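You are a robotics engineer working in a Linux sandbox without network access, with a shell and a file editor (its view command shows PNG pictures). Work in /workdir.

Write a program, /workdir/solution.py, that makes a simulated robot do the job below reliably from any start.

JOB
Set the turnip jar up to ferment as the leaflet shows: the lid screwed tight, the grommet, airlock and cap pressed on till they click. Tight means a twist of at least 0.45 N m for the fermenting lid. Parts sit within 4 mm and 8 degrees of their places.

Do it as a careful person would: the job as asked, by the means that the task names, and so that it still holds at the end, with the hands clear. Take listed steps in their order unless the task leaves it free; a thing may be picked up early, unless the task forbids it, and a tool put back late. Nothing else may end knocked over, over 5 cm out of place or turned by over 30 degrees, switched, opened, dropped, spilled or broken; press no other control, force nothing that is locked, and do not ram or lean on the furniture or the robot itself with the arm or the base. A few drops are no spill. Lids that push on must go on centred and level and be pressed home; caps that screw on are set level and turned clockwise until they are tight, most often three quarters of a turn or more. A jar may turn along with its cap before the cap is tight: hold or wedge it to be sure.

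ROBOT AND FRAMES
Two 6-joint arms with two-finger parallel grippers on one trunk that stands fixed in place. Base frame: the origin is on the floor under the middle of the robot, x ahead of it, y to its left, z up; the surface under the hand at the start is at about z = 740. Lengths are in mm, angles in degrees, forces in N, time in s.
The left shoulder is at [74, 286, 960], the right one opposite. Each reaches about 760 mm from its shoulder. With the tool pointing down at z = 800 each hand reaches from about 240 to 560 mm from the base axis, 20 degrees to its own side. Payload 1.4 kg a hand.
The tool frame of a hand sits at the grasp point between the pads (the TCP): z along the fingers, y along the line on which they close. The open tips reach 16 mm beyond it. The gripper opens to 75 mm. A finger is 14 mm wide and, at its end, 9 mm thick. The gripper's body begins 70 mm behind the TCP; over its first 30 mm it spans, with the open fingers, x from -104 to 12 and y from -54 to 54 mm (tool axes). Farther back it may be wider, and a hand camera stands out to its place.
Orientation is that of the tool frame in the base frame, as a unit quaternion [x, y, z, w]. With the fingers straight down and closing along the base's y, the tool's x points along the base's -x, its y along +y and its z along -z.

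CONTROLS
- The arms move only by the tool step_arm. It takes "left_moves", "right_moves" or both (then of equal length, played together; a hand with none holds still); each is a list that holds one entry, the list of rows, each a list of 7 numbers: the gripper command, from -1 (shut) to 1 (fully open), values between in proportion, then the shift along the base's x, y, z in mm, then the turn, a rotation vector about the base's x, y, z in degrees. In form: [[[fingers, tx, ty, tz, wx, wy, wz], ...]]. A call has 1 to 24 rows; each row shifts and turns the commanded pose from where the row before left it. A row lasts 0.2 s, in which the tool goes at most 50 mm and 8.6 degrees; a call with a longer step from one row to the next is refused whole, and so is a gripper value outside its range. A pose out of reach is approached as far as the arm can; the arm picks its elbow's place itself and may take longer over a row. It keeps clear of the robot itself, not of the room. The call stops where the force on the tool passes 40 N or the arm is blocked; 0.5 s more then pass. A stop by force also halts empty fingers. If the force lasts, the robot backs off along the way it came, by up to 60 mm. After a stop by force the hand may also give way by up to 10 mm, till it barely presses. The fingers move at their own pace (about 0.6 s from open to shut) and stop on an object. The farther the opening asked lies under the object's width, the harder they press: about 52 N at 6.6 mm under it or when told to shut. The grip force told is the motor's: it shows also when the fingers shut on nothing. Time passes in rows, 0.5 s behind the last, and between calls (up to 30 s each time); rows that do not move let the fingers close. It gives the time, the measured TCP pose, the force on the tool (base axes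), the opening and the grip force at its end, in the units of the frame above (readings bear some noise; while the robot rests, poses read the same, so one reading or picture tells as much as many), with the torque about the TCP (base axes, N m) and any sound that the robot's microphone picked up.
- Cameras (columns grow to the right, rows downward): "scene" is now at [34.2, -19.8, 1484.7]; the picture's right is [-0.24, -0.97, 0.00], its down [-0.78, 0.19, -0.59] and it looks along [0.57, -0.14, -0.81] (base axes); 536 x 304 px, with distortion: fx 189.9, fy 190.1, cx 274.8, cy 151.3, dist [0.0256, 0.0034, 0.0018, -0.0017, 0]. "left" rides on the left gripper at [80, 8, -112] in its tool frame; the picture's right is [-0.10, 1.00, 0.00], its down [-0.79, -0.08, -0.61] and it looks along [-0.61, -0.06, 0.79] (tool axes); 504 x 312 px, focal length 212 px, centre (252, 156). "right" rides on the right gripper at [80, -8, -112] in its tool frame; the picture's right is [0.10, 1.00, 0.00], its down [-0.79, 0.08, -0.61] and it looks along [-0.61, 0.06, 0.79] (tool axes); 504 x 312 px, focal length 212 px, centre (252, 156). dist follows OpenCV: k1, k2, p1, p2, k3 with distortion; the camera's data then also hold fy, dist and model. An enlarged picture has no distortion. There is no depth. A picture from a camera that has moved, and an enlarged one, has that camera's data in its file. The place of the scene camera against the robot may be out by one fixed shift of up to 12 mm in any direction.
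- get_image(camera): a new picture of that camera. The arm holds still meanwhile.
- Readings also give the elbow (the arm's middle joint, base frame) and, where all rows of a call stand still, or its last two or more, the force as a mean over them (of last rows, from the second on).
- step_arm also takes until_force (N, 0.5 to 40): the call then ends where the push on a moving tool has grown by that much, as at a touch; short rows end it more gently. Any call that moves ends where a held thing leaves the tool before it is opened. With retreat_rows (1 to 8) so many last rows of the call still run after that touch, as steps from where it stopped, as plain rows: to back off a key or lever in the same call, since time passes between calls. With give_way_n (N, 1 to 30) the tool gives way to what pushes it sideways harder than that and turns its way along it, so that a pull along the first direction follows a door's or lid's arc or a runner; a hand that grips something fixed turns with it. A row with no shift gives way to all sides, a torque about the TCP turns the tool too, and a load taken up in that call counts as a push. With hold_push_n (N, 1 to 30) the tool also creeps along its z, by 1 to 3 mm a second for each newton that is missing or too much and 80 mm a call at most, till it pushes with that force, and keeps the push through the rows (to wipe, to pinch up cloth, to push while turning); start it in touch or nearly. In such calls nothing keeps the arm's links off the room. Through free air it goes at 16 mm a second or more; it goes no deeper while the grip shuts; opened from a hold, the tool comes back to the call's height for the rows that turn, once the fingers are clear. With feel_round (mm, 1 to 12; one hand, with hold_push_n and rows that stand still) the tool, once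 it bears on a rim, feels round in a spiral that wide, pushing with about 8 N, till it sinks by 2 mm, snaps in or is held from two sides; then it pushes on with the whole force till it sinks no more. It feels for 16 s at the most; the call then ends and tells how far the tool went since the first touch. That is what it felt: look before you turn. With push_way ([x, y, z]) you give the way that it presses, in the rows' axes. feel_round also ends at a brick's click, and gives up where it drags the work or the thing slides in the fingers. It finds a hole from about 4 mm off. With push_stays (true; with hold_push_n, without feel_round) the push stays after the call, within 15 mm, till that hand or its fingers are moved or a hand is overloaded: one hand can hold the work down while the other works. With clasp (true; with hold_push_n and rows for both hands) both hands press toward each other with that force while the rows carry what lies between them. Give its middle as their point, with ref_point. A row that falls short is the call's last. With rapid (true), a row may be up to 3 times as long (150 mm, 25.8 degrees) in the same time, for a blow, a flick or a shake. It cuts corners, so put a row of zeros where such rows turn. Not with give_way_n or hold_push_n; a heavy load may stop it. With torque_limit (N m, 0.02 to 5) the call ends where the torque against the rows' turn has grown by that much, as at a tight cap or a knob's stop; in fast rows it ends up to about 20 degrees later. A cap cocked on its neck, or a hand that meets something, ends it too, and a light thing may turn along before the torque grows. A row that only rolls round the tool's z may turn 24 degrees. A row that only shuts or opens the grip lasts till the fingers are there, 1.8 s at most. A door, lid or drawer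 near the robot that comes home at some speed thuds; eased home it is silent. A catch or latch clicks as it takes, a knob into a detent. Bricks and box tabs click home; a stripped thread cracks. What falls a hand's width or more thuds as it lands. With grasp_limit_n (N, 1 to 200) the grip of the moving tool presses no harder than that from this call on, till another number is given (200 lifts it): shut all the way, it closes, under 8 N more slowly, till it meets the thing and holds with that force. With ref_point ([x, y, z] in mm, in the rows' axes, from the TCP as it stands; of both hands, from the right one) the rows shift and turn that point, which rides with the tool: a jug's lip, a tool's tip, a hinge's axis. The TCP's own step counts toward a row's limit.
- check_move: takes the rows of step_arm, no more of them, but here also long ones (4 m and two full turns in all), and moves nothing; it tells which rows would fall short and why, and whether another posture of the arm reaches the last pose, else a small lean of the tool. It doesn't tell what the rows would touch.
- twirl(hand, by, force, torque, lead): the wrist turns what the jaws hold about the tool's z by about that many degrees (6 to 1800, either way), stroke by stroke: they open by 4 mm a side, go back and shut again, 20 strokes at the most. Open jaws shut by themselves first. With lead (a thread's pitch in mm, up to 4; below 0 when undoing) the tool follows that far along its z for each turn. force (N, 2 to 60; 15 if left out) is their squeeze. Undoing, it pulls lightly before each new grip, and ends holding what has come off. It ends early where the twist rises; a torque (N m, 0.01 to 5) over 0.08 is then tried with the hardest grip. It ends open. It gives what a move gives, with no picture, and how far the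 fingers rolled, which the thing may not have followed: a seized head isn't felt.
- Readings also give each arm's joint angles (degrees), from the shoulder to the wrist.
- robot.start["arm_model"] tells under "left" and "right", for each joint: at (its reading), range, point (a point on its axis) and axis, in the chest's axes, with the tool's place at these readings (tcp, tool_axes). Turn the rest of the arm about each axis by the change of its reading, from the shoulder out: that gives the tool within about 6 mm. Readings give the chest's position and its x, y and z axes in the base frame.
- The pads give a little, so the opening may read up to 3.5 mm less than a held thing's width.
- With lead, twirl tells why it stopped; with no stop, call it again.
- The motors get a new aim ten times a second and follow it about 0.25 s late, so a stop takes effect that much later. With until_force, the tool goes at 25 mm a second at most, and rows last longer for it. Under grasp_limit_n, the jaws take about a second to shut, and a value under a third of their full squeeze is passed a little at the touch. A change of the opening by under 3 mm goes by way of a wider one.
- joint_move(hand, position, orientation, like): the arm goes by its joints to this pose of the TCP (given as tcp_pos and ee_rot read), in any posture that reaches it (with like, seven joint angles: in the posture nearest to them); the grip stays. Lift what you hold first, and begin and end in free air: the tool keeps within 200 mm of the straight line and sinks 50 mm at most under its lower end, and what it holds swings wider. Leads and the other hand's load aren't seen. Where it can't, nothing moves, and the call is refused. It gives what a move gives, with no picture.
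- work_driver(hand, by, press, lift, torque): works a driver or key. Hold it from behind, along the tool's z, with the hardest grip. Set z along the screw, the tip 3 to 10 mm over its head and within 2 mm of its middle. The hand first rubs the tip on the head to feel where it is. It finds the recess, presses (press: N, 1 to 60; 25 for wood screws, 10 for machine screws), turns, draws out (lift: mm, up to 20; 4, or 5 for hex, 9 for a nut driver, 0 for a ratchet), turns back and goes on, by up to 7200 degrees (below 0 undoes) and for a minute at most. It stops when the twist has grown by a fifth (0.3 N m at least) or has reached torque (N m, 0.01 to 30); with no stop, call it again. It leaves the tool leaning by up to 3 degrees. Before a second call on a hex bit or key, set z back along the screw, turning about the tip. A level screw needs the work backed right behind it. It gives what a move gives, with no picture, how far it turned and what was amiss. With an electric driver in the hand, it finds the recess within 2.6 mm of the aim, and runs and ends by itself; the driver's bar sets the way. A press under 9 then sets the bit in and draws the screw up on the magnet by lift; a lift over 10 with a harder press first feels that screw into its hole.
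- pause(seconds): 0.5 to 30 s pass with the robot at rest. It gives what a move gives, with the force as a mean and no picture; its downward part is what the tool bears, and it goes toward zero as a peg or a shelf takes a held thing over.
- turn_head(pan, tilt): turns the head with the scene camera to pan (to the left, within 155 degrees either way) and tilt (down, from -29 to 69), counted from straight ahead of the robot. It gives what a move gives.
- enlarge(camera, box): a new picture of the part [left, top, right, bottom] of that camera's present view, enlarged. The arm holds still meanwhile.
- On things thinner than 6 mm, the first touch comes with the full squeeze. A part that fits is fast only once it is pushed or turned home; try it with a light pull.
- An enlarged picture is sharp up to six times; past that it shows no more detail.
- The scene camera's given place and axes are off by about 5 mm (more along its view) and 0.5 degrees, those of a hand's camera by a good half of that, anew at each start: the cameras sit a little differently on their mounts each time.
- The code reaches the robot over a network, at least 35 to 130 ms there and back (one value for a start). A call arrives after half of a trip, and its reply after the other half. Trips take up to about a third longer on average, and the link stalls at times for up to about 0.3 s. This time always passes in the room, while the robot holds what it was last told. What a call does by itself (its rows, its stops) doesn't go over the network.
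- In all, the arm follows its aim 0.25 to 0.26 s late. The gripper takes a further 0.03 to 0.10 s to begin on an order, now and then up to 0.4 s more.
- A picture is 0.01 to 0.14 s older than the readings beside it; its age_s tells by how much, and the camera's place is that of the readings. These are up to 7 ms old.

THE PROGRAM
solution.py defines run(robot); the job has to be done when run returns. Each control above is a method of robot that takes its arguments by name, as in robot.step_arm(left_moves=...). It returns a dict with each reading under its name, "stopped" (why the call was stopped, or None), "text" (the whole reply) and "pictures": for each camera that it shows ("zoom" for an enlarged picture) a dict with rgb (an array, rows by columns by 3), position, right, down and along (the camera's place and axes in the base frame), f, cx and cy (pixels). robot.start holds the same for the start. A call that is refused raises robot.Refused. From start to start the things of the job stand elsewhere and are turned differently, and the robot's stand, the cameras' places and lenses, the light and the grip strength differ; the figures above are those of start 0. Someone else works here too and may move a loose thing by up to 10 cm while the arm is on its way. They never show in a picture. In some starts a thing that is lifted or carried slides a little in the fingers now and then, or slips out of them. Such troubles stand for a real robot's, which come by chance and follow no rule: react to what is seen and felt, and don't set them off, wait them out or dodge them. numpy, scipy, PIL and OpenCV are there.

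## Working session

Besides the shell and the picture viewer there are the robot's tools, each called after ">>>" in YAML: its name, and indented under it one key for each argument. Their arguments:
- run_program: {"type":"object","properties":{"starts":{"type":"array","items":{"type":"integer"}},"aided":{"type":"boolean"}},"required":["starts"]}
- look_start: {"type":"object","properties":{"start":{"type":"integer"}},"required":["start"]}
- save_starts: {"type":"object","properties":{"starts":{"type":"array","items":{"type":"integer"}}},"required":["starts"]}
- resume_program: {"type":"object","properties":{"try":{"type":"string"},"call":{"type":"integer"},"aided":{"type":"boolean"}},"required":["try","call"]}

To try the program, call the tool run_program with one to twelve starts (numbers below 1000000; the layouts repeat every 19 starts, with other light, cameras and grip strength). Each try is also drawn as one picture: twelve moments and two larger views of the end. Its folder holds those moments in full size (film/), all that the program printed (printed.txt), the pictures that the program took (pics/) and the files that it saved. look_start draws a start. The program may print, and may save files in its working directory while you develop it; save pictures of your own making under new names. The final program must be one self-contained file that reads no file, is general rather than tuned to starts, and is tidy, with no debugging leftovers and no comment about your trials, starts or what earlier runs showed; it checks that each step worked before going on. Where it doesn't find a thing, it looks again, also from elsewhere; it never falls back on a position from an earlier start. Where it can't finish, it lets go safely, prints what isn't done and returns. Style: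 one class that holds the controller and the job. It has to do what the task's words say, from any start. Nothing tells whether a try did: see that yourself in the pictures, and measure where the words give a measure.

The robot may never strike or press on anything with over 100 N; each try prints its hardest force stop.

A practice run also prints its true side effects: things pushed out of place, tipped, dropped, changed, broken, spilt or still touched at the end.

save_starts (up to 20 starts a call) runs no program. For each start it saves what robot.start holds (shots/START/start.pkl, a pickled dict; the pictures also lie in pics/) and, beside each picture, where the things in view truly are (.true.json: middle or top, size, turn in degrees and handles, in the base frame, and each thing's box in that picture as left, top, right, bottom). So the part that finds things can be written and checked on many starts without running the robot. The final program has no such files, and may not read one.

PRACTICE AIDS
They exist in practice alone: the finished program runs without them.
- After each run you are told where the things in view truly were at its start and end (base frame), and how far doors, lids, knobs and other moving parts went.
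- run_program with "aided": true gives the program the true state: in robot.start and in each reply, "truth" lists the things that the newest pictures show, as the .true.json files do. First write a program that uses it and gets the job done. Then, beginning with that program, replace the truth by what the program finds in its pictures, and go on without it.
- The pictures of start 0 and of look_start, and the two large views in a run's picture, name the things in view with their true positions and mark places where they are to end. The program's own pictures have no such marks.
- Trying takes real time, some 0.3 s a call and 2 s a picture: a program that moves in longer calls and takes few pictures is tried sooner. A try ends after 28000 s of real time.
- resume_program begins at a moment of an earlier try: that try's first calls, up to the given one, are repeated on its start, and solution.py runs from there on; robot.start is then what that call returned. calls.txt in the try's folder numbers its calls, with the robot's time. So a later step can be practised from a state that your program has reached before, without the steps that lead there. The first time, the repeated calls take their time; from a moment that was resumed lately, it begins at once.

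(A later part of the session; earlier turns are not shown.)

```bash
cd /workdir; cat src/52_job.py
```

```text
    # ------------------------------------------------------------ fetching a part

    def locate(self, name):
        """The loose part of this kind that is easiest to take."""
        if all(thing.name != name for thing in self.things):
            self.seek([name])
        found = [thing for thing in self.things if thing.name == name]
        if not found:
            raise RuntimeError(f'the {name} is not to be seen')
        if len(found) > 1:
            return min(found, key=lambda thing: self.grips(name, thing, thing).cost.min() - 100 * on_jar(thing))
        return found[0]

    def fetch(self, name):
        """Pick up a part of this kind. Returns the hand that holds it."""
        thing, near = self.locate(name), None
        for looks in range(6):
            if not thing.sure:
                hand = self.vantage(thing.at, lambda sight: 15 * abs(abs(sight @ thing.axis) - 0.8))
                thing, near = self.inspect(hand, thing), None
                continue
            plan = self.plan(thing, near)
            hand, rise = plan.hand, rise_over(name, thing, plan.hold)
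            at = tool_at(thing, plan.hold, plan.axes)
            if hand == near and norm(self.tool(hand).at - at) < rise + 75 + 2 * abs(plan.hold.aside) + 20 * looks:
                self.pick(thing, plan)
                return hand
            self.park(OTHER[hand])
            self.open(hand, 75)
            ways = np.array([(rise + up) * UP - back * plan.axes[:, 2] for back, up in ((45, 5), (25, 20), (0, 8))])
            postures = inverse(hand, at + ways, plan.axes, self.cameras[hand].error)
            postures = postures[np.isfinite(strain(postures))]
            self.travel(hand, postures[np.argmax(np.minimum(self.room(hand, postures), 12))])
            thing, near = self.inspect(hand, thing), hand
        raise RuntimeError(f'no settled view of the {name}')

    def pick(self, thing, plan):
        name, hand, hold, axes = thing.name, plan.hand, plan.hold, plan.axes
        rise, before = rise_over(name, thing, hold), thing.axis
        self.tried.append(Data(hand=hand, at=thing.at, axes=axes))
        self.open(hand, hold.width + 18)
        self.travel(hand, self.solve(hand, tool_at(thing, hold, axes) + (rise + 6) * UP, axes))
        self.ease(hand, tool_at(thing, hold, axes) + rise * UP, axes, 1.6)
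        if self.inspect(hand, thing, anew=False) is not thing:
            raise RuntimeError(f'the {name} has moved')
        axes = turn(swing(before, thing.axis)) @ axes
        self.grasp(hand, thing, hold, axes)
        self.forget(thing)
        self.tried.pop()
        self.shift(hand, (45 + on_jar(thing) * PARTS[name].meet / 2) * UP, 0.4)
        self.check_load(hand)

    def grasp(self, hand, thing, hold, axes, fixed=False):
        """Lower the fingers around a thing and shut them, which centres it. A fixed one is not to be lifted."""
        at = tool_at(thing, hold, axes)
        if not fixed:
            self.ease(hand, at + 5 * UP, axes, within=2.5)
        for _ in range(3):
            self.ease(hand, at, axes, 2.0, free=False)
            if self.height_over(hand, at) < 2.5 or self.now[hand + '_force'][2] > 3:
                break
            self.arms[hand].aim = self.joints(hand)
        if self.height_over(hand, at) > (4 if fixed else 6):
            raise RuntimeError(f'the fingers do not get down to the {thing.name}')
        here = self.tool(hand)
        self.shut(hand, hold.width)
        x, _, z = (thing.at - here.at) @ here.axes
        self.arms[hand].load = Data(name=thing.name, at=np.array([x, -hold.aside, z]), axis=thing.axis @ here.axes,
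                                    hold=hold, fixed=fixed, tries=0)

    def take_hold(self, hand, part, hold, heading, tilt):
        """Grip a part that is in its place on the jar. Returns the tool's axes."""
        at, axes = grip_on(pose(part.at), hold, heading, tilt)
        rise = rise_over(part.name, part, hold) - 4
        self.open(hand, hold.width + 20)
        self.travel(hand, self.solve(hand, at + (rise + 14) * UP, axes))
        self.ease(hand, at + rise * UP, axes, 2.0)
        self.check_seat(hand, part, 3.0)
        self.grasp(hand, Data(name=part.name, at=part.at, axis=UP), hold, axes, fixed=True)
        return axes

    def easiest_grip(self, part):
        """The hand, heading and tilt with which a part in its place is best gripped."""
        grips = self.grips(part.name, pose(part.at), part, fitting=True)
        h, k = np.unravel_index(grips.cost[:, 0].argmin(), grips.cost[:, 0].shape)
        self.park(OTHER[list(SIDES)[h]])
        return list(SIDES)[h], grips.heading[h, 0, k], TILTS[k]

    def holding(self, hand, goal, axes):
        """Place and axes, near these, of the tool that brings the part in its fingers to a pose."""
        load = self.arms[hand].load
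        axes = turn(swing(axes @ load.axis, goal.axis)) @ axes
        return goal.at - axes @ load.at, axes

    def put_down(self, hand, goal, axes):
        load = self.arms[hand].load
        at, axes = self.holding(hand, goal, axes)
        self.travel(hand, self.solve(hand, at + 30 * UP, axes))
        self.check_load(hand)
        at, axes = self.holding(hand, goal, axes)
        self.ease(hand, at + 8 * UP, axes)
        self.ease(hand, at - 1.5 * UP, axes, 2.0, free=False)
        thing = self.new_thing(load.name, self.load_pose(hand))
        thing.sure = True
        self.open(hand, load.hold.width + 16)
        self.things.append(thing)
        self.shift(hand, (rise_over(load.name, thing, load.hold) + 20) * UP, 0.3)

    # ------------------------------------------------------------ fitting a part

    def seat(self, name):
        """The pose that a part has in its place."""
        if name == 'weight':
            follower = self.fitted[0]
            return pose(follower.at + (14 * len(self.fitted) - 27) * follower.axis, follower.axis)
        under = self.under(name)
        return stacked([under.name, name], under)[1][1]

    def under(self, name):
        """What a part is lined up with."""
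        place = {'weight': 0, 'grommet': 4, 'cup': 4, 'bell': 6, 'cap': 6}.get(name)
        return self.jar if place is None else self.fitted[place]

    def mark(self):
        """The plainest thing that is fixed to the jar."""
        return self.fitted[min(len(self.fitted) - 1, 4)] if len(self.fitted) > 3 else self.jar

    def sight_jar(self, hand):
        """Find the jar anew with the camera of a hand."""
        mark = self.mark()
        others = self.others(mark)
        for reach in (25.0, 120.0):
            view = self.look(hand, around(mark.name, mark, reach))
            if mark is self.jar:
                seen = find_jar(view, mark, reach, others=others)
            else:
                seen = fit(mark.name, search(mark.name, mark, view, reach)[0], view, others, 7.0, 2.0, (20, 20, 3))
            if seen.score > 0.58 and seen.seen > 0.25:
                self.move_jar(seen.at - mark.at)
                return
        raise RuntimeError('the jar is not where it was seen')

    def beside(self, hand, at, axes):
        """A posture near this pose from which the camera sees the top of the jar past the part in the fingers."""
        top = ring_points('gasket', stacked(['jar', 'gasket'], self.jar)[1][1])
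        lens, back, options = self.cameras[hand].lens, unit((axes[:, 0] - axes[:, 2]) * [1, 1, 0]), []
        for side, far, pitch in itertools.product((-85, 85, -50, 50), (35, 80, 130), (0, 15, 30, 50)):
            place, tipped = at + far * back + side * axes[:, 1], turn(pitch * np.cross(back, UP)) @ axes
            pixels = project(lens, (top - place) @ tipped)
            unseen = ((pixels < 10) | (pixels > lens.size - 10)).any(1).mean()
            posture = inverse(hand, place, tipped, self.cameras[hand].error)
            options.append((strain(posture) + 3 * (abs(side) < 60) + far / 50 + pitch / 10 + 15 * unseen, posture))
        cost, posture = min(options, key=lambda option: option[0])
        if not np.isfinite(cost):
            raise RuntimeError(f'the {hand} arm does not reach the jar')
        return posture

    def refit(self, view, thing, others=(), height=1.0):
        """Bring the place of the jar, or of a part on it, up to date. Tells whether the picture agrees with it."""
        lean, first = 2.0 if thing.name in ('follower', 'cup', 'cap') else 0.7, thing.name
        seen, others = thing, [*self.others(thing), *others]
        if thing is self.jar:
            first, height = ['jar', 'turnips'], 2.5
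        for names, slack in ((first, 6.0), (thing.name, 2.0)):
            seen = fit(names, seen, view, others, slack, lean, (4.0, 4.0, height))
        if seen.seen < 0.15 or seen.score < 0.45:
            return seen.seen < 0.15
        if lean > 1:
            thing.at, thing.axis = seen.at, seen.axis
        else:
            self.move_jar(seen.at - thing.at)
        return True

    def check_seat(self, hand, under, height=1.0):
        """Look closely at the jar, or at a part on it."""
        if not self.refit(self.look(hand, around(under.name, under, 8.0)), under, height=height):
            raise RuntimeError(f'the {under.name} is not where it was seen')

    def bring_over(self, hand, axes, meet):
        """Hold the part just over its seat, lined up by the camera. Returns the tool's pose with the part home."""
        name = self.arms[hand].load.name
        at, axes = self.holding(hand, self.seat(name), axes)
        self.travel(hand, self.beside(hand, at + (meet + 32) * UP, axes))
        self.sight_jar(hand)
        at, axes = self.holding(hand, self.seat(name), axes)
        self.travel(hand, self.solve(hand, at + (meet + 20) * UP, axes))
        for _ in range(3):
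            self.ease(hand, at + (meet + 9) * UP, axes, 2.0)
            self.check_load(hand)
            self.check_seat(hand, self.under(name))
            at, axes = self.holding(hand, self.seat(name), axes)
            if norm((self.tool(hand).at - at)[:2]) < 4 and self.height_over(hand, at) > meet + 1:
                return at, axes
        raise RuntimeError(f'the {name} does not line up')

    def pushing(self, hand, postures, forces):
        """What to tell the arm to push down with these forces in these postures, as far as it will be told ahead."""
        error, load, path = self.cameras[hand].error, self.arms[hand].load, []
        for posture, force in zip(postures, forces):
            ahead = lean_on(hand, posture, error, load.at if load else PAD, -force * UP)
            places = forward(hand, np.array([posture, posture + ahead]))
            share = max(norm(places.at[1] - places.at[0]) / 100, degrees_apart(*places.axes) / 19, 1)
            path.append(posture + ahead / share)

    def lean(self, hand, at, axes, before, force, radius=0.0, rows=4):
        """Change the tool's downward push at this pose, and feel round in a spiral."""
        rising = int(abs(force - before) / 3) + 1
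        forces = np.append(np.linspace(before, force, rising + 1)[1:], np.full(rows, force))
        shares = np.append(np.zeros(rising), np.arange(1, rows + 1) / rows)
        spiral = [radius * min(2 * share, 1, 8 * (1 - share)) * level(900 * share) for share in shares]
        path = self.pushing(hand, self.solve(hand, at + np.array(spiral), axes), forces)
        self.play(hand, self.tremble(hand, path, 2, 1.1), bearing=True)

    def height_over(self, hand, at):
        return float(self.tool(hand).at[2] - at[2])

    def hook_in(self, hand, at, axes):
        """Dip the far side of the gasket's lip into the neck, push it against the glass, and let the rest down."""
        arm, error = self.arms[hand], self.cameras[hand].error
        far = unit(axes @ arm.load.at * [1, 1, 0])
        lip = at + axes @ arm.load.at + 38 * far - 5 * UP
        dips, outs, ups, pushes, presses = np.array([(1, -6, 10, 0, 0), (1, -6, -1, 0, 1), (1, 1, -1, 1.5, 2),
                                                     (0, 1, 0, 1.5, 2), (0, 0, 0, 0, 1.5)]).T
        for degrees in (12, 9, 6):
            tipped = np.array([turn(degrees * dip * np.cross(UP, far)) for dip in dips])
            places = lip + tipped @ (at - lip) + np.outer(outs, far) + np.outer(ups, UP)
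            if np.isfinite(strain(inverse(hand, places, tipped @ axes, error))).all():
                break
        for posture, push, press in zip(self.solve(hand, places, tipped @ axes), pushes, presses):
            aim = posture + lean_on(hand, posture, error, arm.load.at, push * far - press * UP)
            self.play(hand, self.tremble(hand, np.linspace(arm.aim, aim, 11)[1:], 5, 1.2))

    def enter(self, hand, at, axes, meet):
        """Feel the part into the mouth of its seat. Tells whether it has sunk in."""
        self.ease(hand, at + (meet + 4) * UP, axes, 2.0, within=1.5)
        if self.arms[hand].load.name == 'gasket':
            self.hook_in(hand, at, axes)
            if self.height_over(hand, at) > meet - 4:
                self.hook_in(hand, at, axes)
        else:
            self.play(hand, self.tremble(hand, self.line(hand, at + max(meet - 9, 0) * UP, axes, 1.5), 3))
        for radius in (2.5, 4.5):
            height = self.height_over(hand, at)
            if height < meet - 4.5:
                break
            self.lean(hand, at + (height - 1) * UP, axes, 1.5, 3.0, radius, 18)
        return self.height_over(hand, at) < meet - 4.5

    def press_home(self, hand, name, axes, high):
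        """Press on a part, which stands so high over its seat, ever harder till it clicks.

        The finger tips do it: were the part held, its click would jerk the joint under it open.
        """
        part, clicks = PARTS[name], self.clicks
        at = self.seat(name).at + (SHAPES[name].height / 2 + TIP) * UP - axes @ PAD
        self.ease(hand, at + (high + 7) * UP, axes, 2.5)
        self.open(hand, part.tips)
        posture = self.solve(hand, at, axes)
        for more in (0, 2, 4):
            self.ease(hand, at + (high + 4) * UP, axes, 2.0, within=1.5)
            self.play(hand, self.tremble(hand, self.line(hand, at + UP, axes, 1.5), 3, 1.1))
            for force in np.arange(1, part.press + more + 1):
                if self.clicks <= clicks:
                    self.play(hand, self.pushing(hand, [posture] * 2, [force] * 2), bearing=True)
            self.relax(hand)
            if self.clicks > clicks:
                return

    def insert(self, hand, axes):
        """Put the part that a hand holds in its place, let go of it, and see that it sits there."""
        load = self.arms[hand].load
        name, part, clicks = load.name, PARTS[load.name], self.clicks
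        lower = 14 * (len(self.fitted) - 1) if name == 'weight' else 0
        meet, stop = part.meet - lower, part.stop - lower
        load.tries += 1
        self.tried.append(Data(hand=hand, at=self.seat(name).at + part.stop * UP, axes=axes))
        self.placed = Data(name=name, meet=meet, snaps=self.snaps, looks=0)
< truncated lines 279-321 >
...   self.placed.looks += 1
        return seen, seat

    def confirm(self, hand):
        """Count the part that was put on as fitted if it has clicked or, if it has no click, is seen in its place."""
        placed, (seen, seat) = self.placed, self.sight_placed(hand)
        name, part, off = placed.name, PARTS[placed.name], seen.at - seat.at
        if not (part.tips and self.snaps > placed.snaps):
            if seen.score < 0.55 or seen.seen < 0.2:
                self.placed = placed if placed.looks < 3 else None
                raise RuntimeError(f'the {name} is not to be seen in its place')
            if part.tips or not -9 < off[2] < part.play[0] or norm(off[:2]) > 14 or angle(seen.axis, UP) > part.play[1]:
                self.placed = None
                self.things.append(self.new_thing(name, seen))
                raise RuntimeError(f'the {name} has not gone home')
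        self.fitted.append(Data(name=name, at=seen.at if name == 'follower' else seat.at, axis=UP))
        self.tried, self.placed = [], None

    def centre_follower(self):
        """The follower slides about in the jar: take it by its stem and bring it to the middle."""
        follower = self.fitted[0]
        for _ in range(3):
            hand = self.vantage(follower.at + 20 * UP, lambda sight: 10 * (1 + sight[:, 2]), (190.0, 230.0))
            self.sight_jar(hand)
            view = self.look(hand, around('follower', follower, 16.0))
            if not (self.refit(view, self.jar) and self.refit(view, follower)):
                raise RuntimeError('the follower is not to be seen in the jar')
            if norm((follower.at - self.jar.at)[:2]) < 2.2:
                break
            hand, heading, tilt = self.easiest_grip(follower)
            axes = self.take_hold(hand, follower, Data(level=21.0, aside=0.0, roll=0.0, width=12.0), heading, tilt)
            follower.at[:2] = self.jar.at[:2]
            self.ease(hand, *self.holding(hand, pose(follower.at), axes), 1.0, within=0.8)
            self.open(hand, 30)
            self.shift(hand, 45 * UP, 0.3)
        self.centred = True

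    # ------------------------------------------------------------ screwing the lid on

    def stroke_range(self, hand):
        """The cost of a hand's turning the lid, its tilt, and the heading from which and how far it can turn it."""
        lid = self.fitted[4]
        costs = self.grips('lid', pose(lid.at), lid, fitting=True).all[list(SIDES).index(hand), 0]
        usable = np.isfinite(costs) & (costs < costs.min() + 1.5) & (TILTS[:, None] > 10)
        k = np.argmax(usable.sum(1) - np.minimum(costs.min(1), 99))
        first = last = costs[k].argmin()
        while usable[k, (first + 1) % len(HEADINGS)] and first - last < 10:
            first += 1
        while usable[k, last - 1] and first - last < 11:
            last -= 1
        return Data(cost=costs[k].min() + 60 / (first - last) if first > last else np.inf, tilt=TILTS[k],
                    first=10.0 * first - 180, span=10.0 * (first - last))

    def short_strokes(self, hand, holder):
        """The cost of turning the lid by 30 degrees, by tilt and first heading, with the other arm in this place."""
        lid, error = self.fitted[4], self.cameras[hand].error
        tilts, headings = np.meshgrid(TILTS, HEADINGS, indexing='ij')
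        at, axes = grip_on(pose(lid.at), holds('lid')[0], headings, tilts)
        postures, lifted = (inverse(hand, at + up * UP, axes, error) for up in (0, 32))
        costs = (strain(postures) + strain(lifted)) / 2 + ((tilts - 30) / 25) ** 2
        costs[abs(tilts - 25) > 30] = np.inf
        reached, around_it = np.isfinite(costs), self.obstacles(hand, lid) + arm_blocks(holder)
        if reached.any():
            room = clearances(forward(hand, postures[reached], error), hand_balls(72)[16:], around_it)
            costs[reached] += lack_of(room.min(1))
        return np.max([np.roll(costs, k, axis=1) for k in range(4)], axis=0)

    def last_stroke(self, hand):
        """The best short stroke that the robot will make while its other hand holds the jar."""
        costs = self.short_strokes(hand, self.tool(OTHER[hand]))
        heights, turned = np.array([32, 20, 10] + [0] * 7), np.array([0] * 7 + [10, 20, 30])
        while costs.min() < 8:
            k, j = np.unravel_index(costs.argmin(), costs.shape)
            at, axes = grip_on(pose(self.fitted[4].at), holds('lid')[0], HEADINGS[j] - turned, TILTS[k])
            postures = self.solve(hand, at + np.outer(heights, UP), axes)
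            if not self.barred(hand, self.pushing(hand, postures, [0] * 4 + [4, 8] + [12] * 4)):
                return Data(cost=costs[k, j], tilt=TILTS[k], first=HEADINGS[j], span=30.0)
            costs[k - 1:k + 2, np.arange(j - 1, j + 2) % len(HEADINGS)] = np.inf
        raise RuntimeError('one hand is in the way of the other')

    def stroke(self, hand, way, degrees, force, step, enough):
        """Grip the lid's knob and turn it clockwise, pushing down, till the twist is enough.

        Returns how far it has turned, and the twist after each step.
        """
        if not np.isfinite(way.cost):
            raise RuntimeError(f'the {hand} hand cannot turn the lid')
        lid = self.fitted[4]
        self.take_hold(hand, lid, holds('lid')[0], way.first, way.tilt)
        here = self.tool(hand)
        swung = lambda by: (lid.at + about(2, -by) @ (here.at - lid.at), about(2, -by) @ here.axes)
        self.lean(hand, *swung(0), 0.0, force, rows=1)
        turned, twists = 0.0, [0.0]
        while turned < degrees and twists[-1] < enough(twists):
            angles = np.linspace(turned, min(turned + step(twists[-1]), degrees), int(step(twists[-1]) / 5) + 2)[1:]
            postures = [self.solve(hand, *swung(by)) for by in angles]
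            self.play(hand, self.pushing(hand, postures, [force] * len(angles)), bearing=True)
            turned = angles[-1]
            twists.append(self.now[hand + '_moment'][2])
        turned = -turn_of(self.tool(hand).axes @ here.axes.T)[2]
        lid.at[2] = max(lid.at[2] - PITCH * turned / 360, self.seat('lid').at[2])
        self.lean(hand, *swung(turned), force, 0.0, rows=1)
        self.open(hand, 72)
        self.shift(hand, 35 * UP, 0.5)
        return turned, twists[1:]

    def run_down(self):
        """Turn the lid down its thread till it is snug. The push on the lid keeps the jar from turning so far."""
        ways = {hand: self.stroke_range(hand) for hand in SIDES}
        hand = min(SIDES, key=lambda hand: ways[hand].cost + self.arms[hand].parked)
        self.park(OTHER[hand])
        running = []
        snug = lambda twists: SNUG + (np.median(running + twists[1:-1]) if len(running + twists) > 2 else SNUG)
        while self.to_run_down > 0:
            degrees = min(ways[hand].span, self.to_run_down + 10)
            turned, twists = self.stroke(hand, ways[hand], degrees, 20.0, lambda twist: 25.0, snug)
            self.to_run_down = 0 if twists[-1] >= snug([0.0] + twists) else self.to_run_down - max(turned, 10)
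            running += twists
        self.sight_jar(hand)

    def handle_grip(self, heading, aslant, tilt):
        axes = tool(heading + 180 + aslant, tilt)
        return self.jar.at + 86 * level(heading) - axes @ (PAD - [0, 0, 6]), axes

    def handle_grips(self, hand, by):
        """The ways for a hand to hold the jar's handle, once that has been turned clockwise by so much."""
        slants, tilts = (each.ravel() for each in np.meshgrid(np.arange(-40, 41, 10.0), np.arange(40, 71, 10.0)))
        error, (at, axes) = self.cameras[hand].error, self.handle_grip(self.handle - by, slants, tilts)
        postures, backed = (inverse(hand, at - back * axes[..., 2], axes, error) for back in (0, 45))
        inward = wrap(SIDES[hand] * (self.handle - by + slants) - 90)
        costs = (strain(postures) + strain(backed)) / 2 + (slants / 30) ** 2 + (by > 0) * (2 + by / 60)
        costs += np.maximum(60 - tilts, 0) * (0.04 + np.maximum(inward - 15, 0) / 150)
        for tried in self.tried:
            costs += 3 * ramp(degrees_apart(axes, tried.axes), 25, 5) * (tried.hand == hand)
        for k in np.flatnonzero(np.isfinite(costs) & (abs(inward - 20) <= 50)):
            room = clearances(forward(hand, np.array([postures[k], backed[k]]), error), hand_balls(44),
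                              self.obstacles(hand, 'handle')).min()
            if room > 6:
                yield Data(cost=costs[k] + 3 * ramp(room, 18, 4) ** 2, hand=hand, by=by, aslant=slants[k],
                           tilt=tilts[k], place=forward(hand, postures[k], error))

    def plan_hold(self):
        """Which hand is to hold the jar's handle, how, and how far the jar must be turned for it first."""
        options, best = [], Data(cost=np.inf)
        loose = np.vstack([[0, 0, 0], *(ring_points(thing.name, thing) for thing in self.things)])
        for by in range(0, 360, 10):
            if by and distance_to([handle_block(self.jar, self.handle - by - 15)], loose).min() < 5:
                break
            options += [option for hand in SIDES for option in self.handle_grips(hand, by)]
        for option in sorted(options, key=lambda option: option.cost):
            if option.cost < best.cost:
                option.cost += self.short_strokes(OTHER[option.hand], option.place).min()
                best = min(best, option, key=lambda option: option.cost)
        if not np.isfinite(best.cost):
            raise RuntimeError('no hand can hold the jar')
        return best

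    def hold_handle(self, hold):
        hand = hold.hand
        self.open(hand, 44)
        at, axes = self.handle_grip(self.handle, hold.aslant, hold.tilt)
        self.tried.append(Data(hand=hand, at=at, axes=axes))
        self.travel(hand, self.solve(hand, at - 45 * axes[:, 2], axes))
        self.arms[hand].way_out = -axes[:, 2]
        self.ease(hand, at, axes, free=False)
        self.shut(hand, 12.0)

    def tighten(self):
        """Twist the lid tight while the other hand holds the jar by its handle."""
        hold = self.plan_hold()
        hand = OTHER[hold.hand]
        if hold.by:
            way = self.stroke_range(hand)
            self.handle -= self.stroke(hand, way, min(hold.by + 5, way.span), 3.0, lambda twist: 50.0,
                                       lambda twists: TIGHT)[0]
            return self.sight_jar(hand)
        self.hold_handle(hold)
        way = self.last_stroke(hand)
        for _ in range(4):
            twists = self.stroke(hand, way, way.span, 10.0, lambda twist: 5.0 if twist < 0.5 else 3.5,
                                 lambda twists: TIGHT)[1]
            self.tight = twists[-1] >= TIGHT
            if self.tight:
                break
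        self.open(hold.hand, 44)
        self.withdraw(hold.hand)

    # ------------------------------------------------------------ the job

    def prepare(self):
        """Map the table and get to know both arms."""
        self.call('turn_head', pan=0, tilt=60)
        for hand in SIDES:
            self.park(hand)
        self.snap('scene')
        self.survey()
        for hand in SIDES:
            if hand not in self.calibrated:
                self.calibrate(hand)
                self.park(hand)
        self.survey()
        self.seek(PARTS)

    def step(self, after_trouble):
        """Do the next thing that is to be done."""
        done = len(self.fitted)
        if len(self.calibrated) < 2:
            return self.prepare()
        if after_trouble or (done == 5 and self.to_run_down <= 0 and not self.tight):
            self.survey()
        if done == 3 and not self.centred:
            return self.centre_follower()
        if done == 5 and not self.tight:
            return self.run_down() if self.to_run_down > 0 else self.tighten()
        holder = next((hand for hand in SIDES if self.arms[hand].load), None)
        if self.placed and not holder and ORDER[done] in self.missing():
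            steep = 0.85 - 0.15 * self.placed.looks
            hand = self.vantage(self.seat(ORDER[done]).at, lambda sight: 10 * abs(sight[:, 2] + steep), (200.0, 250.0))
            self.sight_jar(hand)
            return self.confirm(hand)
        self.placed = None
        if not after_trouble:
            self.glance()
        hand = holder or self.fetch(ORDER[done])
        plan = self.plan_onward(hand)
        if plan.stopover:
            return self.put_down(hand, plan.stopover, plan.axes_there)
        return self.insert(hand, plan.axes_there)

    def draw_back(self):
        """After a trouble: stop pushing, let go of all but a part that is being carried, and lift the hands."""
        for hand, arm in self.arms.items():
            if not arm.parked:
                self.relax(hand)
                if not arm.load or arm.load.fixed or self.gap(hand) < arm.load.hold.width - 6:
                    wider = 30 if arm.way_out[2] < 1 else 3.5 if 52 < self.gap(hand) < 56 else 14
                    self.open(hand, max(arm.gap, self.gap(hand) + wider))
        for hand, arm in self.arms.items():
            if not arm.parked:
                self.withdraw(hand)

    def give_up(self):
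        """Put down what is held, and take the hands away."""
        self.draw_back()
        for hand, arm in self.arms.items():
            if arm.load:
                name, axes = arm.load.name, self.tool(hand).axes
                spot = min(self.free_spots(name, None), key=lambda spot: norm(spot - self.tool(hand).at))
                axes = tool(heading_of(spot - [60, 300 * SIDES[hand], 0]), 20)
                goal = pose(spot, axes @ arm.load.axis)
                goal.at[2] += spot[2] - ring_points(name, goal)[:, 2].min()
                self.put_down(hand, goal, axes)
            self.park(hand)

    def attempt(self, action, *arguments):
        """Tells whether an action went through."""
        try:
            action(*arguments)
        except (RuntimeError, ValueError, IndexError, cv2.error, self.robot.Refused) as trouble:
            print('Trouble:', trouble)
            return False
        return True

    def undone(self):
        sprung = self.clicks < sum(PARTS[part.name].tips > 0 for part in self.fitted)
        return (ORDER[len(self.fitted):] + ['tightening the lid'] * (not self.tight)
                + ['a joint of the airlock, which has sprung open'] * sprung)

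    def work(self):
        troubles, went_well = 0, True
        for _ in range(80):
            done = len(self.fitted)
            if done == len(ORDER) or troubles == 8:
                break
            went_well = self.attempt(self.step, not went_well)
            troubles = 0 if len(self.fitted) > done else troubles + (not went_well)
            if not went_well:
                self.attempt(self.draw_back)
        self.attempt(self.give_up)
        print('Not done: ' + ', '.join(self.undone()) if self.undone() else 'The jar is set up.')


def run(robot):
    Fermenter(robot).work()
```

```bash
cd /workdir; sed -n 276,325p src/52_job.py; cat src/40_arm.py
```

```text
        load.tries += 1
        self.tried.append(Data(hand=hand, at=self.seat(name).at + part.stop * UP, axes=axes))
        self.placed = Data(name=name, meet=meet, snaps=self.snaps, looks=0)
        at, axes = self.bring_over(hand, axes, meet)
        if name == 'bell':
            stop = max(stop, self.fitted[6].at[2] + SHAPES['cup'].height / 2 + TIP + 5 - (at + axes @ PAD)[2])
            self.ease(hand, at + (meet + 4) * UP, axes, 2.0, within=1.5)
        elif not self.enter(hand, at, axes, meet) and name != 'gasket':
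            raise RuntimeError(f'the {name} does not go in')
        load.fixed = True
        if name == 'weight':
            at[:2] += (self.jar.at - self.seat(name).at)[:2]
        if part.tips:
            stop = self.height_over(hand, at)
            self.relax(hand)
        elif part.press:
            self.play(hand, self.tremble(hand, self.line(hand, at + stop * UP, axes, 2.5), 5))
            self.lean(hand, at + stop * UP, axes, 0.0, part.press)
            self.relax(hand)
        else:
            self.ease(hand, at + stop * UP, axes, 2.5, within=1.2)
        self.open(hand, load.hold.width + (3.5 if name == 'weight' else 14))
        if name == 'weight':
            self.open(hand, load.hold.width - 18)
        if part.tips and self.clicks <= clicks:
            self.press_home(hand, name, axes, max(stop, 1.0))
        self.shift(hand, (meet - stop + 35) * UP, 0.3)
        self.confirm(hand)

    def sight_placed(self, hand):
        """See where the part that was let go over the jar has come to lie."""
        name, meet, seat = self.placed.name, self.placed.meet, self.seat(self.placed.name)
        margin = 45.0 if self.placed.looks else 12.0
        view = self.look(hand, np.vstack([around(name, seat, margin), around(name, pose(seat.at + meet * UP), 4.0)]))
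        self.refit(view, self.under(name), [(name, seat)])
        seat, others = self.seat(name), self.others()
        seat.at = seat.at + (name == 'lid') * PARTS[name].stop * UP
        seen, high = (fit(name, pose(seat.at + up * UP), view, others, 7.0, 6.0, (5.0, 5.0, 8.0))
                      for up in (0, 0.75 * meet))
        seen = high if high.score > max(seen.score + 0.1, 0.65) else seen
        if seen.score < 0.6:
            start, leans = search(name, seat, view, margin)[0], (15, 90) if SHAPES[name].radius < 20 else (15,)
            starts = [pose(start.at, turn(lean * level(way)) @ UP) for lean in leans for way in range(0, 360, 60)]
            other = best_fit(name, [start, *starts], view, others, 7.0, 8.0, enough=0.85)
            seen = other if other.score > 0.68 else seen
        self.placed.looks += 1
        return seen, seat

    def confirm(self, hand):
        """Count the part that was put on as fitted if it has clicked or, if it has no click, is seen in its place."""


# ---------------------------------------------------------------- the arms

SIDES = {'left': 1, 'right': -1}
OTHER = {'left': 'right', 'right': 'left'}
JOINT_LOW = np.array([-148.0, -88.0, 2.0, -88.0, 2.0, -118.0])
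JOINT_HIGH = np.array([173.0, 118.0, 175.0, 88.0, 178.0, 118.0])
STIFFNESS = np.array([74.0, 74.0, 74.0, 9.4, 9.4, 9.4])
FRICTION = np.array([0.4, 1.5, 1.15, 1.05, 0.75, 0.8])
SHAKE = np.array([1, 1, -1, 1, 1, 1])
FINGERS_DOWN = np.diag([-1.0, 1.0, -1.0])
PAD = np.array([1.0, 0.0, 9.0])
TIP = 9.0

# A camera's error: six joint offsets (degrees), a shift of its base (mm) and a twist of its mount (degrees).
NO_ERROR = np.zeros(12)
HAND_ERROR = np.array([0.7, 0.7, 0.9, 3.0, 2.0, 2.0, 5.0, 5.0, 5.0, 0.35, 0.35, 0.35])
SCENE_ERROR = np.array([1.0, 1.0, 1.0, 1.0, 1.0, 1.0, 9.0, 9.0, 9.0, 0.6, 0.6, 0.6])


def about(k, degrees):
    """Rotation matrices about the k-th coordinate axis."""
    a, i, j = np.radians(degrees), (k + 1) % 3, (k + 2) % 3
    matrix = np.zeros(np.shape(a) + (3, 3))
    matrix[..., k, k] = 1
    matrix[..., i, i] = matrix[..., j, j] = np.cos(a)
    matrix[..., j, i], matrix[..., i, j] = np.sin(a), -np.sin(a)
    return matrix


def tool(heading, tilt):
    """Axes of a tool that leans outward from straight down, with its camera underneath."""
    return about(2, heading) @ about(1, -np.asarray(tilt)) @ FINGERS_DOWN


def forward(hand, joints, error=NO_ERROR):
    """Where the elbow, the wrist, the wrist's motor and the tool are at these joint readings."""
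    side, q = SIDES[hand], np.moveaxis(np.asarray(joints) + error[:6], -1, 0)
    yaw = about(2, -side * q[0])
    elbow = error[6:9] + [60, 300 * side, 960] + yaw @ [20, 0, 0] + yaw @ about(1, q[1]) @ [0, 0, 264]
    wrist = elbow + yaw @ about(1, q[1] + q[2] - 90) @ [245, 0, 60]
    pitch = yaw @ about(1, q[1] + q[2] + q[3] - 180)
    axes = pitch @ about(0, side * (q[4] - 90)) @ about(2, side * q[5]) @ FINGERS_DOWN
    return Data(elbow=elbow, wrist=wrist, motor=wrist + pitch @ [60, 0, -74],
                at=wrist + pitch @ [0, 0, -74] + axes @ [44, 0, 166.3], axes=axes @ turn(error[9:]))


def inverse(hand, at, axes, error=NO_ERROR):
    """Joint readings that put the tool there; not a number where it is too far."""
    side, axes = SIDES[hand], axes @ turn(-error[9:])
    x, y, z = np.moveaxis(at - axes @ [44, 0, 166.3] - error[6:9] - [60, 300 * side, 960], -1, 0)
    yaw = np.degrees(np.arctan2(y, x))
    rest = about(2, -yaw) @ axes @ FINGERS_DOWN
    pitch = np.degrees(np.arctan2(rest[..., 0, 2], rest[..., 2, 2]))
    roll = -np.degrees(np.arcsin(np.clip(rest[..., 1, 2], -1, 1)))
    rest = about(0, -roll) @ about(1, -pitch) @ rest
    spin = np.degrees(np.arctan2(rest[..., 1, 0], rest[..., 0, 0]))
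    out, up = np.hypot(x, y) - 20 + 74 * np.sin(np.radians(pitch)), z + 74 * np.cos(np.radians(pitch))
    upper, fore, span = 264.0, np.hypot(245, 60), np.hypot(out, up)
    with np.errstate(invalid='ignore'):
        shoulder = 90 - np.degrees(np.arctan2(up, out) + np.arccos((upper**2 + span**2 - fore**2) / (2 * upper * span)))
        elbow = 180 + np.degrees(np.arctan2(60, 245) - np.arccos((upper**2 + fore**2 - span**2) / (2 * upper * fore)))
    joints = [-side * yaw, shoulder, elbow, wrap(pitch - shoulder - elbow + 180), 90 + side * roll, side * spin]
    return np.stack(joints, -1) - error[:6]


def strain(joints):
    """How awkward a posture is: near a joint's end, twisted or stretched. Infinite where it can't be held."""
    room = np.minimum(joints - JOINT_LOW, JOINT_HIGH - joints).min(-1)
    cost = 2 * ramp(room, 18, 4) ** 2 + 3 * ramp(joints[..., 2], 60, 24) ** 2
    cost = cost + 0.5 * ((joints[..., 4] - 90) / 45) ** 2 + 0.4 * (joints[..., 5] / 70) ** 2
    return np.where((room > 4) & (joints[..., 2] > 24), cost, np.inf)


def lean_on(hand, joints, error, point, force, torque=(0, 0, 0)):
    """By how much the soft joints must be told to go on, so that a point of the tool pushes and twists so."""
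    here, moved = forward(hand, joints, error), forward(hand, joints + 0.01 * np.eye(6), error)
    shifts = moved.at + moved.axes @ point - here.at - here.axes @ point
    work = shifts / 1000 @ force + np.radians(turn_of(moved.axes @ here.axes.T)) @ torque
    return np.degrees(work / np.radians(0.01) / STIFFNESS)


def hand_balls(gap):
    """Balls (x, y, z, radius) that cover a hand, in its tool frame: four for the tips, then the fingers, then the rest."""
    finger = [(3, 4.5, 11.5, 4.5), (-3, 4.5, 11.5, 4.5), (2, 4, -3, 6), (-14, 3, -4, 5), (0, 7, -22, 8), (-24, 6, -23, 7),
              (-5, 13, -45, 13), (-36, 11, -47, 12), (-5, 14, -64, 15), (-45, 13, -66, 14), (-85, 12, -70, 13)]
    balls = [(x, side * (gap / 2 + y), z, radius) for x, y, z, radius in finger for side in (-1, 1)]
    balls += [(x, y, -84, 19) for x in (-86, -46, -6) for y in (-38, 0, 38)]
    balls += [(-44, 0, z, 40) for z in (-122, -166, -205, -240)]
    return np.array(balls + [(82, 0, -114, 22), (50, 0, -128, 10), (20, 0, -140, 10)], float)


def block(at, half, axes=np.eye(3)):
    """An obstacle: a box with three half sizes, or a cylinder with its radius and half height."""
    return Data(at=np.array(at, float), half=np.array(half, float), axes=axes)


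def blocks_of(name, at):
    """Cylinders that cover a part."""
    section, cuts = SHAPES[name].section, {'follower': [-20.0], 'lid': [2.0], 'jar': [54.0]}.get(name, [])
    heights = [section[:, 1].min(), *cuts, section[:, 1].max()]
    return [block(at.at + at.axis * (low + high) / 2, (section[section[:, 1] >= low, 0].max(), (high - low) / 2),
                  frame(at.axis)) for low, high in zip(heights, heights[1:])]


def arm_blocks(place):
    """Boxes that cover a hand with some room to spare, and cylinders that cover its motor and its forearm."""
    boxes = (((-20, 0, -28), (38, 45, 45)), ((-45, 0, -85), (69, 68, 28)), ((-44, 0, -170), (52, 52, 80)),
             ((55, 0, -122), (58, 30, 32)))
    forearm = block((place.wrist + place.elbow) / 2, (48, 135), frame(place.elbow - place.wrist))
    return ([block(place.at + place.axes @ middle, half, place.axes) for middle, half in boxes]
            + [block(place.motor, (48, 48), place.axes), forearm])


def handle_block(jar, heading):
    return block(jar.at + 72 * level(heading) - 8 * UP, (25, 10, 39), about(2, heading))


def distance_to(blocks, points):
    least = np.full(points.shape[:-1], 500.0, np.float32)
    flat = points.reshape(-1, 3)
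    low, high = flat.min(0), flat.max(0)
    for each in blocks:
        if norm(each.at - np.clip(each.at, low, high)) < norm(each.half) + 90:
            local = abs(np.float32(points - each.at) @ np.float32(each.axes))
            sizes = [local[..., 0], local[..., 1]] if len(each.half) == 3 else [np.hypot(local[..., 0], local[..., 1])]
            beyond = [size - half for size, half in zip([*sizes, local[..., 2]], np.float32(each.half))]
            outside = np.sqrt(sum(np.maximum(part, 0) ** 2 for part in beyond))
            least = np.minimum(least, outside + np.minimum(np.maximum.reduce(beyond), 0))
    return least


def clearances(place, balls, blocks):
    """For each posture, the room around each ball of the hand and, last, around the wrist and the forearm."""
    points = place.at[:, None] + balls[:, :3] @ np.swapaxes(place.axes, 1, 2)
    forearm = [place.wrist + share * (place.elbow - place.wrist) for share in (0.2, 0.45, 0.7)]
    room = distance_to(blocks, np.concatenate([points, np.stack([place.motor, *forearm], 1)], 1))
    return room - np.append(balls[:, 3], [42, 38, 38, 38])


def lack_of(room):
    """The cost of having only so much room. The balls are a little larger than the hand."""
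    return np.where(room > -5, 3 * ramp(room, 18, 2) ** 2 + 12 * ramp(room, 2, -5), np.inf)


def adjust(cameras, sightings):
    """Find the cameras' errors, and the things' places, that agree best with all that was seen."""
    things = list({id(seen.thing): seen.thing for seen in sightings}.values())
    index = {id(thing): 12 * len(cameras) + 3 * k for k, thing in enumerate(things)}
    for _ in range(5):
        normal = np.zeros((12 * len(cameras) + 3 * len(things),) * 2)
        moment = np.zeros(len(normal))

        def add(columns, rows, miss, soft=np.inf):
            weight = 1 / (1 + miss @ miss / soft ** 2)
            normal[np.ix_(columns, columns)] += weight * rows.T @ rows
            moment[columns] -= weight * rows.T @ miss

        for k, (name, camera) in enumerate(cameras.items()):
            own, mine = np.arange(12) + 12 * k, [seen for seen in sightings if seen.camera == name]
            errors = camera.error + np.vstack([np.zeros(12), 0.01 * np.eye(12)])
            sizes = np.array([expected_error(name, camera, error) for error in errors])
            add(own, (sizes[1:] - sizes[0]).T / 0.01, sizes[0])
            if not mine:
                continue
            places = [camera_base(name, camera, np.array([seen.joints for seen in mine]), error) for error in errors]
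            at = np.array([p.at + (p.axes @ np.array([s.at for s in mine])[..., None])[..., 0] for p in places])
            axis = np.array([(p.axes @ np.array([s.axis for s in mine])[..., None])[..., :2, 0] for p in places])
            for i, seen in enumerate(mine):
                rows = seen.weights @ np.hstack([(at[1:, i] - at[0, i]).T / 0.01, -np.eye(3)])
                add(np.append(own, index[id(seen.thing)] + np.arange(3)), rows,
                    seen.weights @ (at[0, i] - seen.thing.at), 4.0)
                add(own, seen.upright * (axis[1:, i] - axis[0, i]).T / 0.01, seen.upright * axis[0, i], 3.0)
        for thing in things:
            add([index[id(thing)] + 2], np.eye(1) / thing.doubt, (thing.at[2:] - thing.height) / thing.doubt, 4.0)
        step = np.linalg.solve(normal + 1e-4 * np.eye(len(normal)), moment)
        for k, camera in enumerate(cameras.values()):
            camera.error = camera.error + step[12 * k:12 * k + 12]
        for thing in things:
            thing.at = thing.at + step[index[id(thing)]:index[id(thing)] + 3]


def camera_base(name, camera, joints, error):
    """The frame that a camera rides on: the tool of a hand, or the head."""
    if name in SIDES:
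        return forward(name, joints, error)
    return Data(at=camera.home + error[6:9], axes=turn(error[9:]))


def expected_error(name, camera, error):
    """An error in units of its usual size. A hand is about where it reads in its posture at the start."""
    if name not in SIDES:
        return error / SCENE_ERROR
    off = forward(name, camera.home, error).at - forward(name, camera.home).at
    return np.concatenate([error[:6], off, error[9:]]) / HAND_ERROR


# ---------------------------------------------------------------- how the parts are handled

ORDER = ['follower', 'weight', 'weight', 'gasket', 'lid', 'grommet', 'cup', 'bell', 'cap']


def handling(width, levels, meet, lean, stop=0.0, press=0.0, aside=0.0, tilt=55.0, play=(), tips=0.0, ends=False):
    """How a part is gripped and put on.

    The pads close on a width, aside from the axis, at one of these levels over the part's foot (the
    first is the best for fitting it), with the tool tilted no more than so. A short part that lies
    may also be taken by its ends. The part meets the jar so far above its seat, and is let go at
    stop above it, or pressed down with a force: one that clicks by the finger tips, set so far apart.
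    It may then seem too high and askew by its play. Let go with no more than this lean, it lands upright.
    """
    return Data(width=width, levels=levels, meet=meet, lean=lean, stop=stop, press=press, aside=aside, tilt=tilt,
                play=play, tips=tips, ends=ends)


SNUG, TIGHT = 0.2, 0.85
THREAD, PITCH = 620.0, 3.0
PARTS = {
    'follower': handling(12.0, (37.0, 28.0), meet=52.0, lean=45.0, press=1.0, play=(8.0, 12.0)),
    'weight': handling(54.0, (8.5,), meet=45.0, lean=45.0, stop=36.0, play=(9.0, 13.0)),
    'gasket': handling(10.0, (9.0,), meet=7.5, lean=65.0, press=4.0, aside=40.0, play=(3.2, 3.2)),
    'lid': handling(52.0, (29.5,), meet=16.0, lean=45.0, stop=6.4, press=4.0, play=(3.5, 5.0)),
    'grommet': handling(26.0, (22.0, 14.0), meet=10.5, lean=12.0, press=16.0, tips=8.0, ends=True),
    'cup': handling(36.0, (40.0,), meet=19.0, lean=0.0, press=11.0, tilt=70.0, tips=27.0),
    'bell': handling(21.0, (30.0, 17.0), meet=39.0, lean=15.0, stop=16.0, tilt=95.0, play=(5.0, 8.0), ends=True),
    'cap': handling(42.0, (8.5,), meet=9.0, lean=45.0, press=8.0, tips=16.0, ends=True),
}
TILTS = np.arange(-180.0, 180.0, 5.0)
HEADINGS = np.arange(-180.0, 180.0, 10.0)


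def holds(name):
    """The ways to hold a part: the pads' level over its middle, their offset from its axis, and the tool's roll."""
    part, height = PARTS[name], SHAPES[name].height
    found = [Data(level=level - height / 2, aside=side * part.aside, roll=0.0, width=part.width)
             for level in part.levels for side in ((-1, 1) if part.aside else (0,))]
    return found + [Data(level=0.0, aside=0.0, roll=90.0, width=height)] * part.ends


def tool_at(at, hold, axes):
    """Place of the tool that holds a part so, with these axes."""
    return at.at + hold.level * at.axis + hold.aside * axes[..., 1] - axes @ PAD


def grip_on(at, hold, heading, tilt):
    """Place and axes of the tool that holds a part so; heading and tilt count from the part's axis."""
    axes = frame(at.axis) @ tool(heading, tilt) @ about(2, hold.roll)
    return tool_at(at, hold, axes), axes


def degrees_apart(axes, other):
    return np.degrees(np.arccos(np.clip(((axes * other).sum((-1, -2)) - 1) / 2, -1, 1)))


def on_jar(at):
    return at.at[2] > TABLE + 90


def rise_over(name, at, hold):
    """How far the hand must rise from a grip for the finger tips to clear the part."""
    return ring_points(name, at)[:, 2].max() - (at.at + hold.level * at.axis)[2] + TIP + 7
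```

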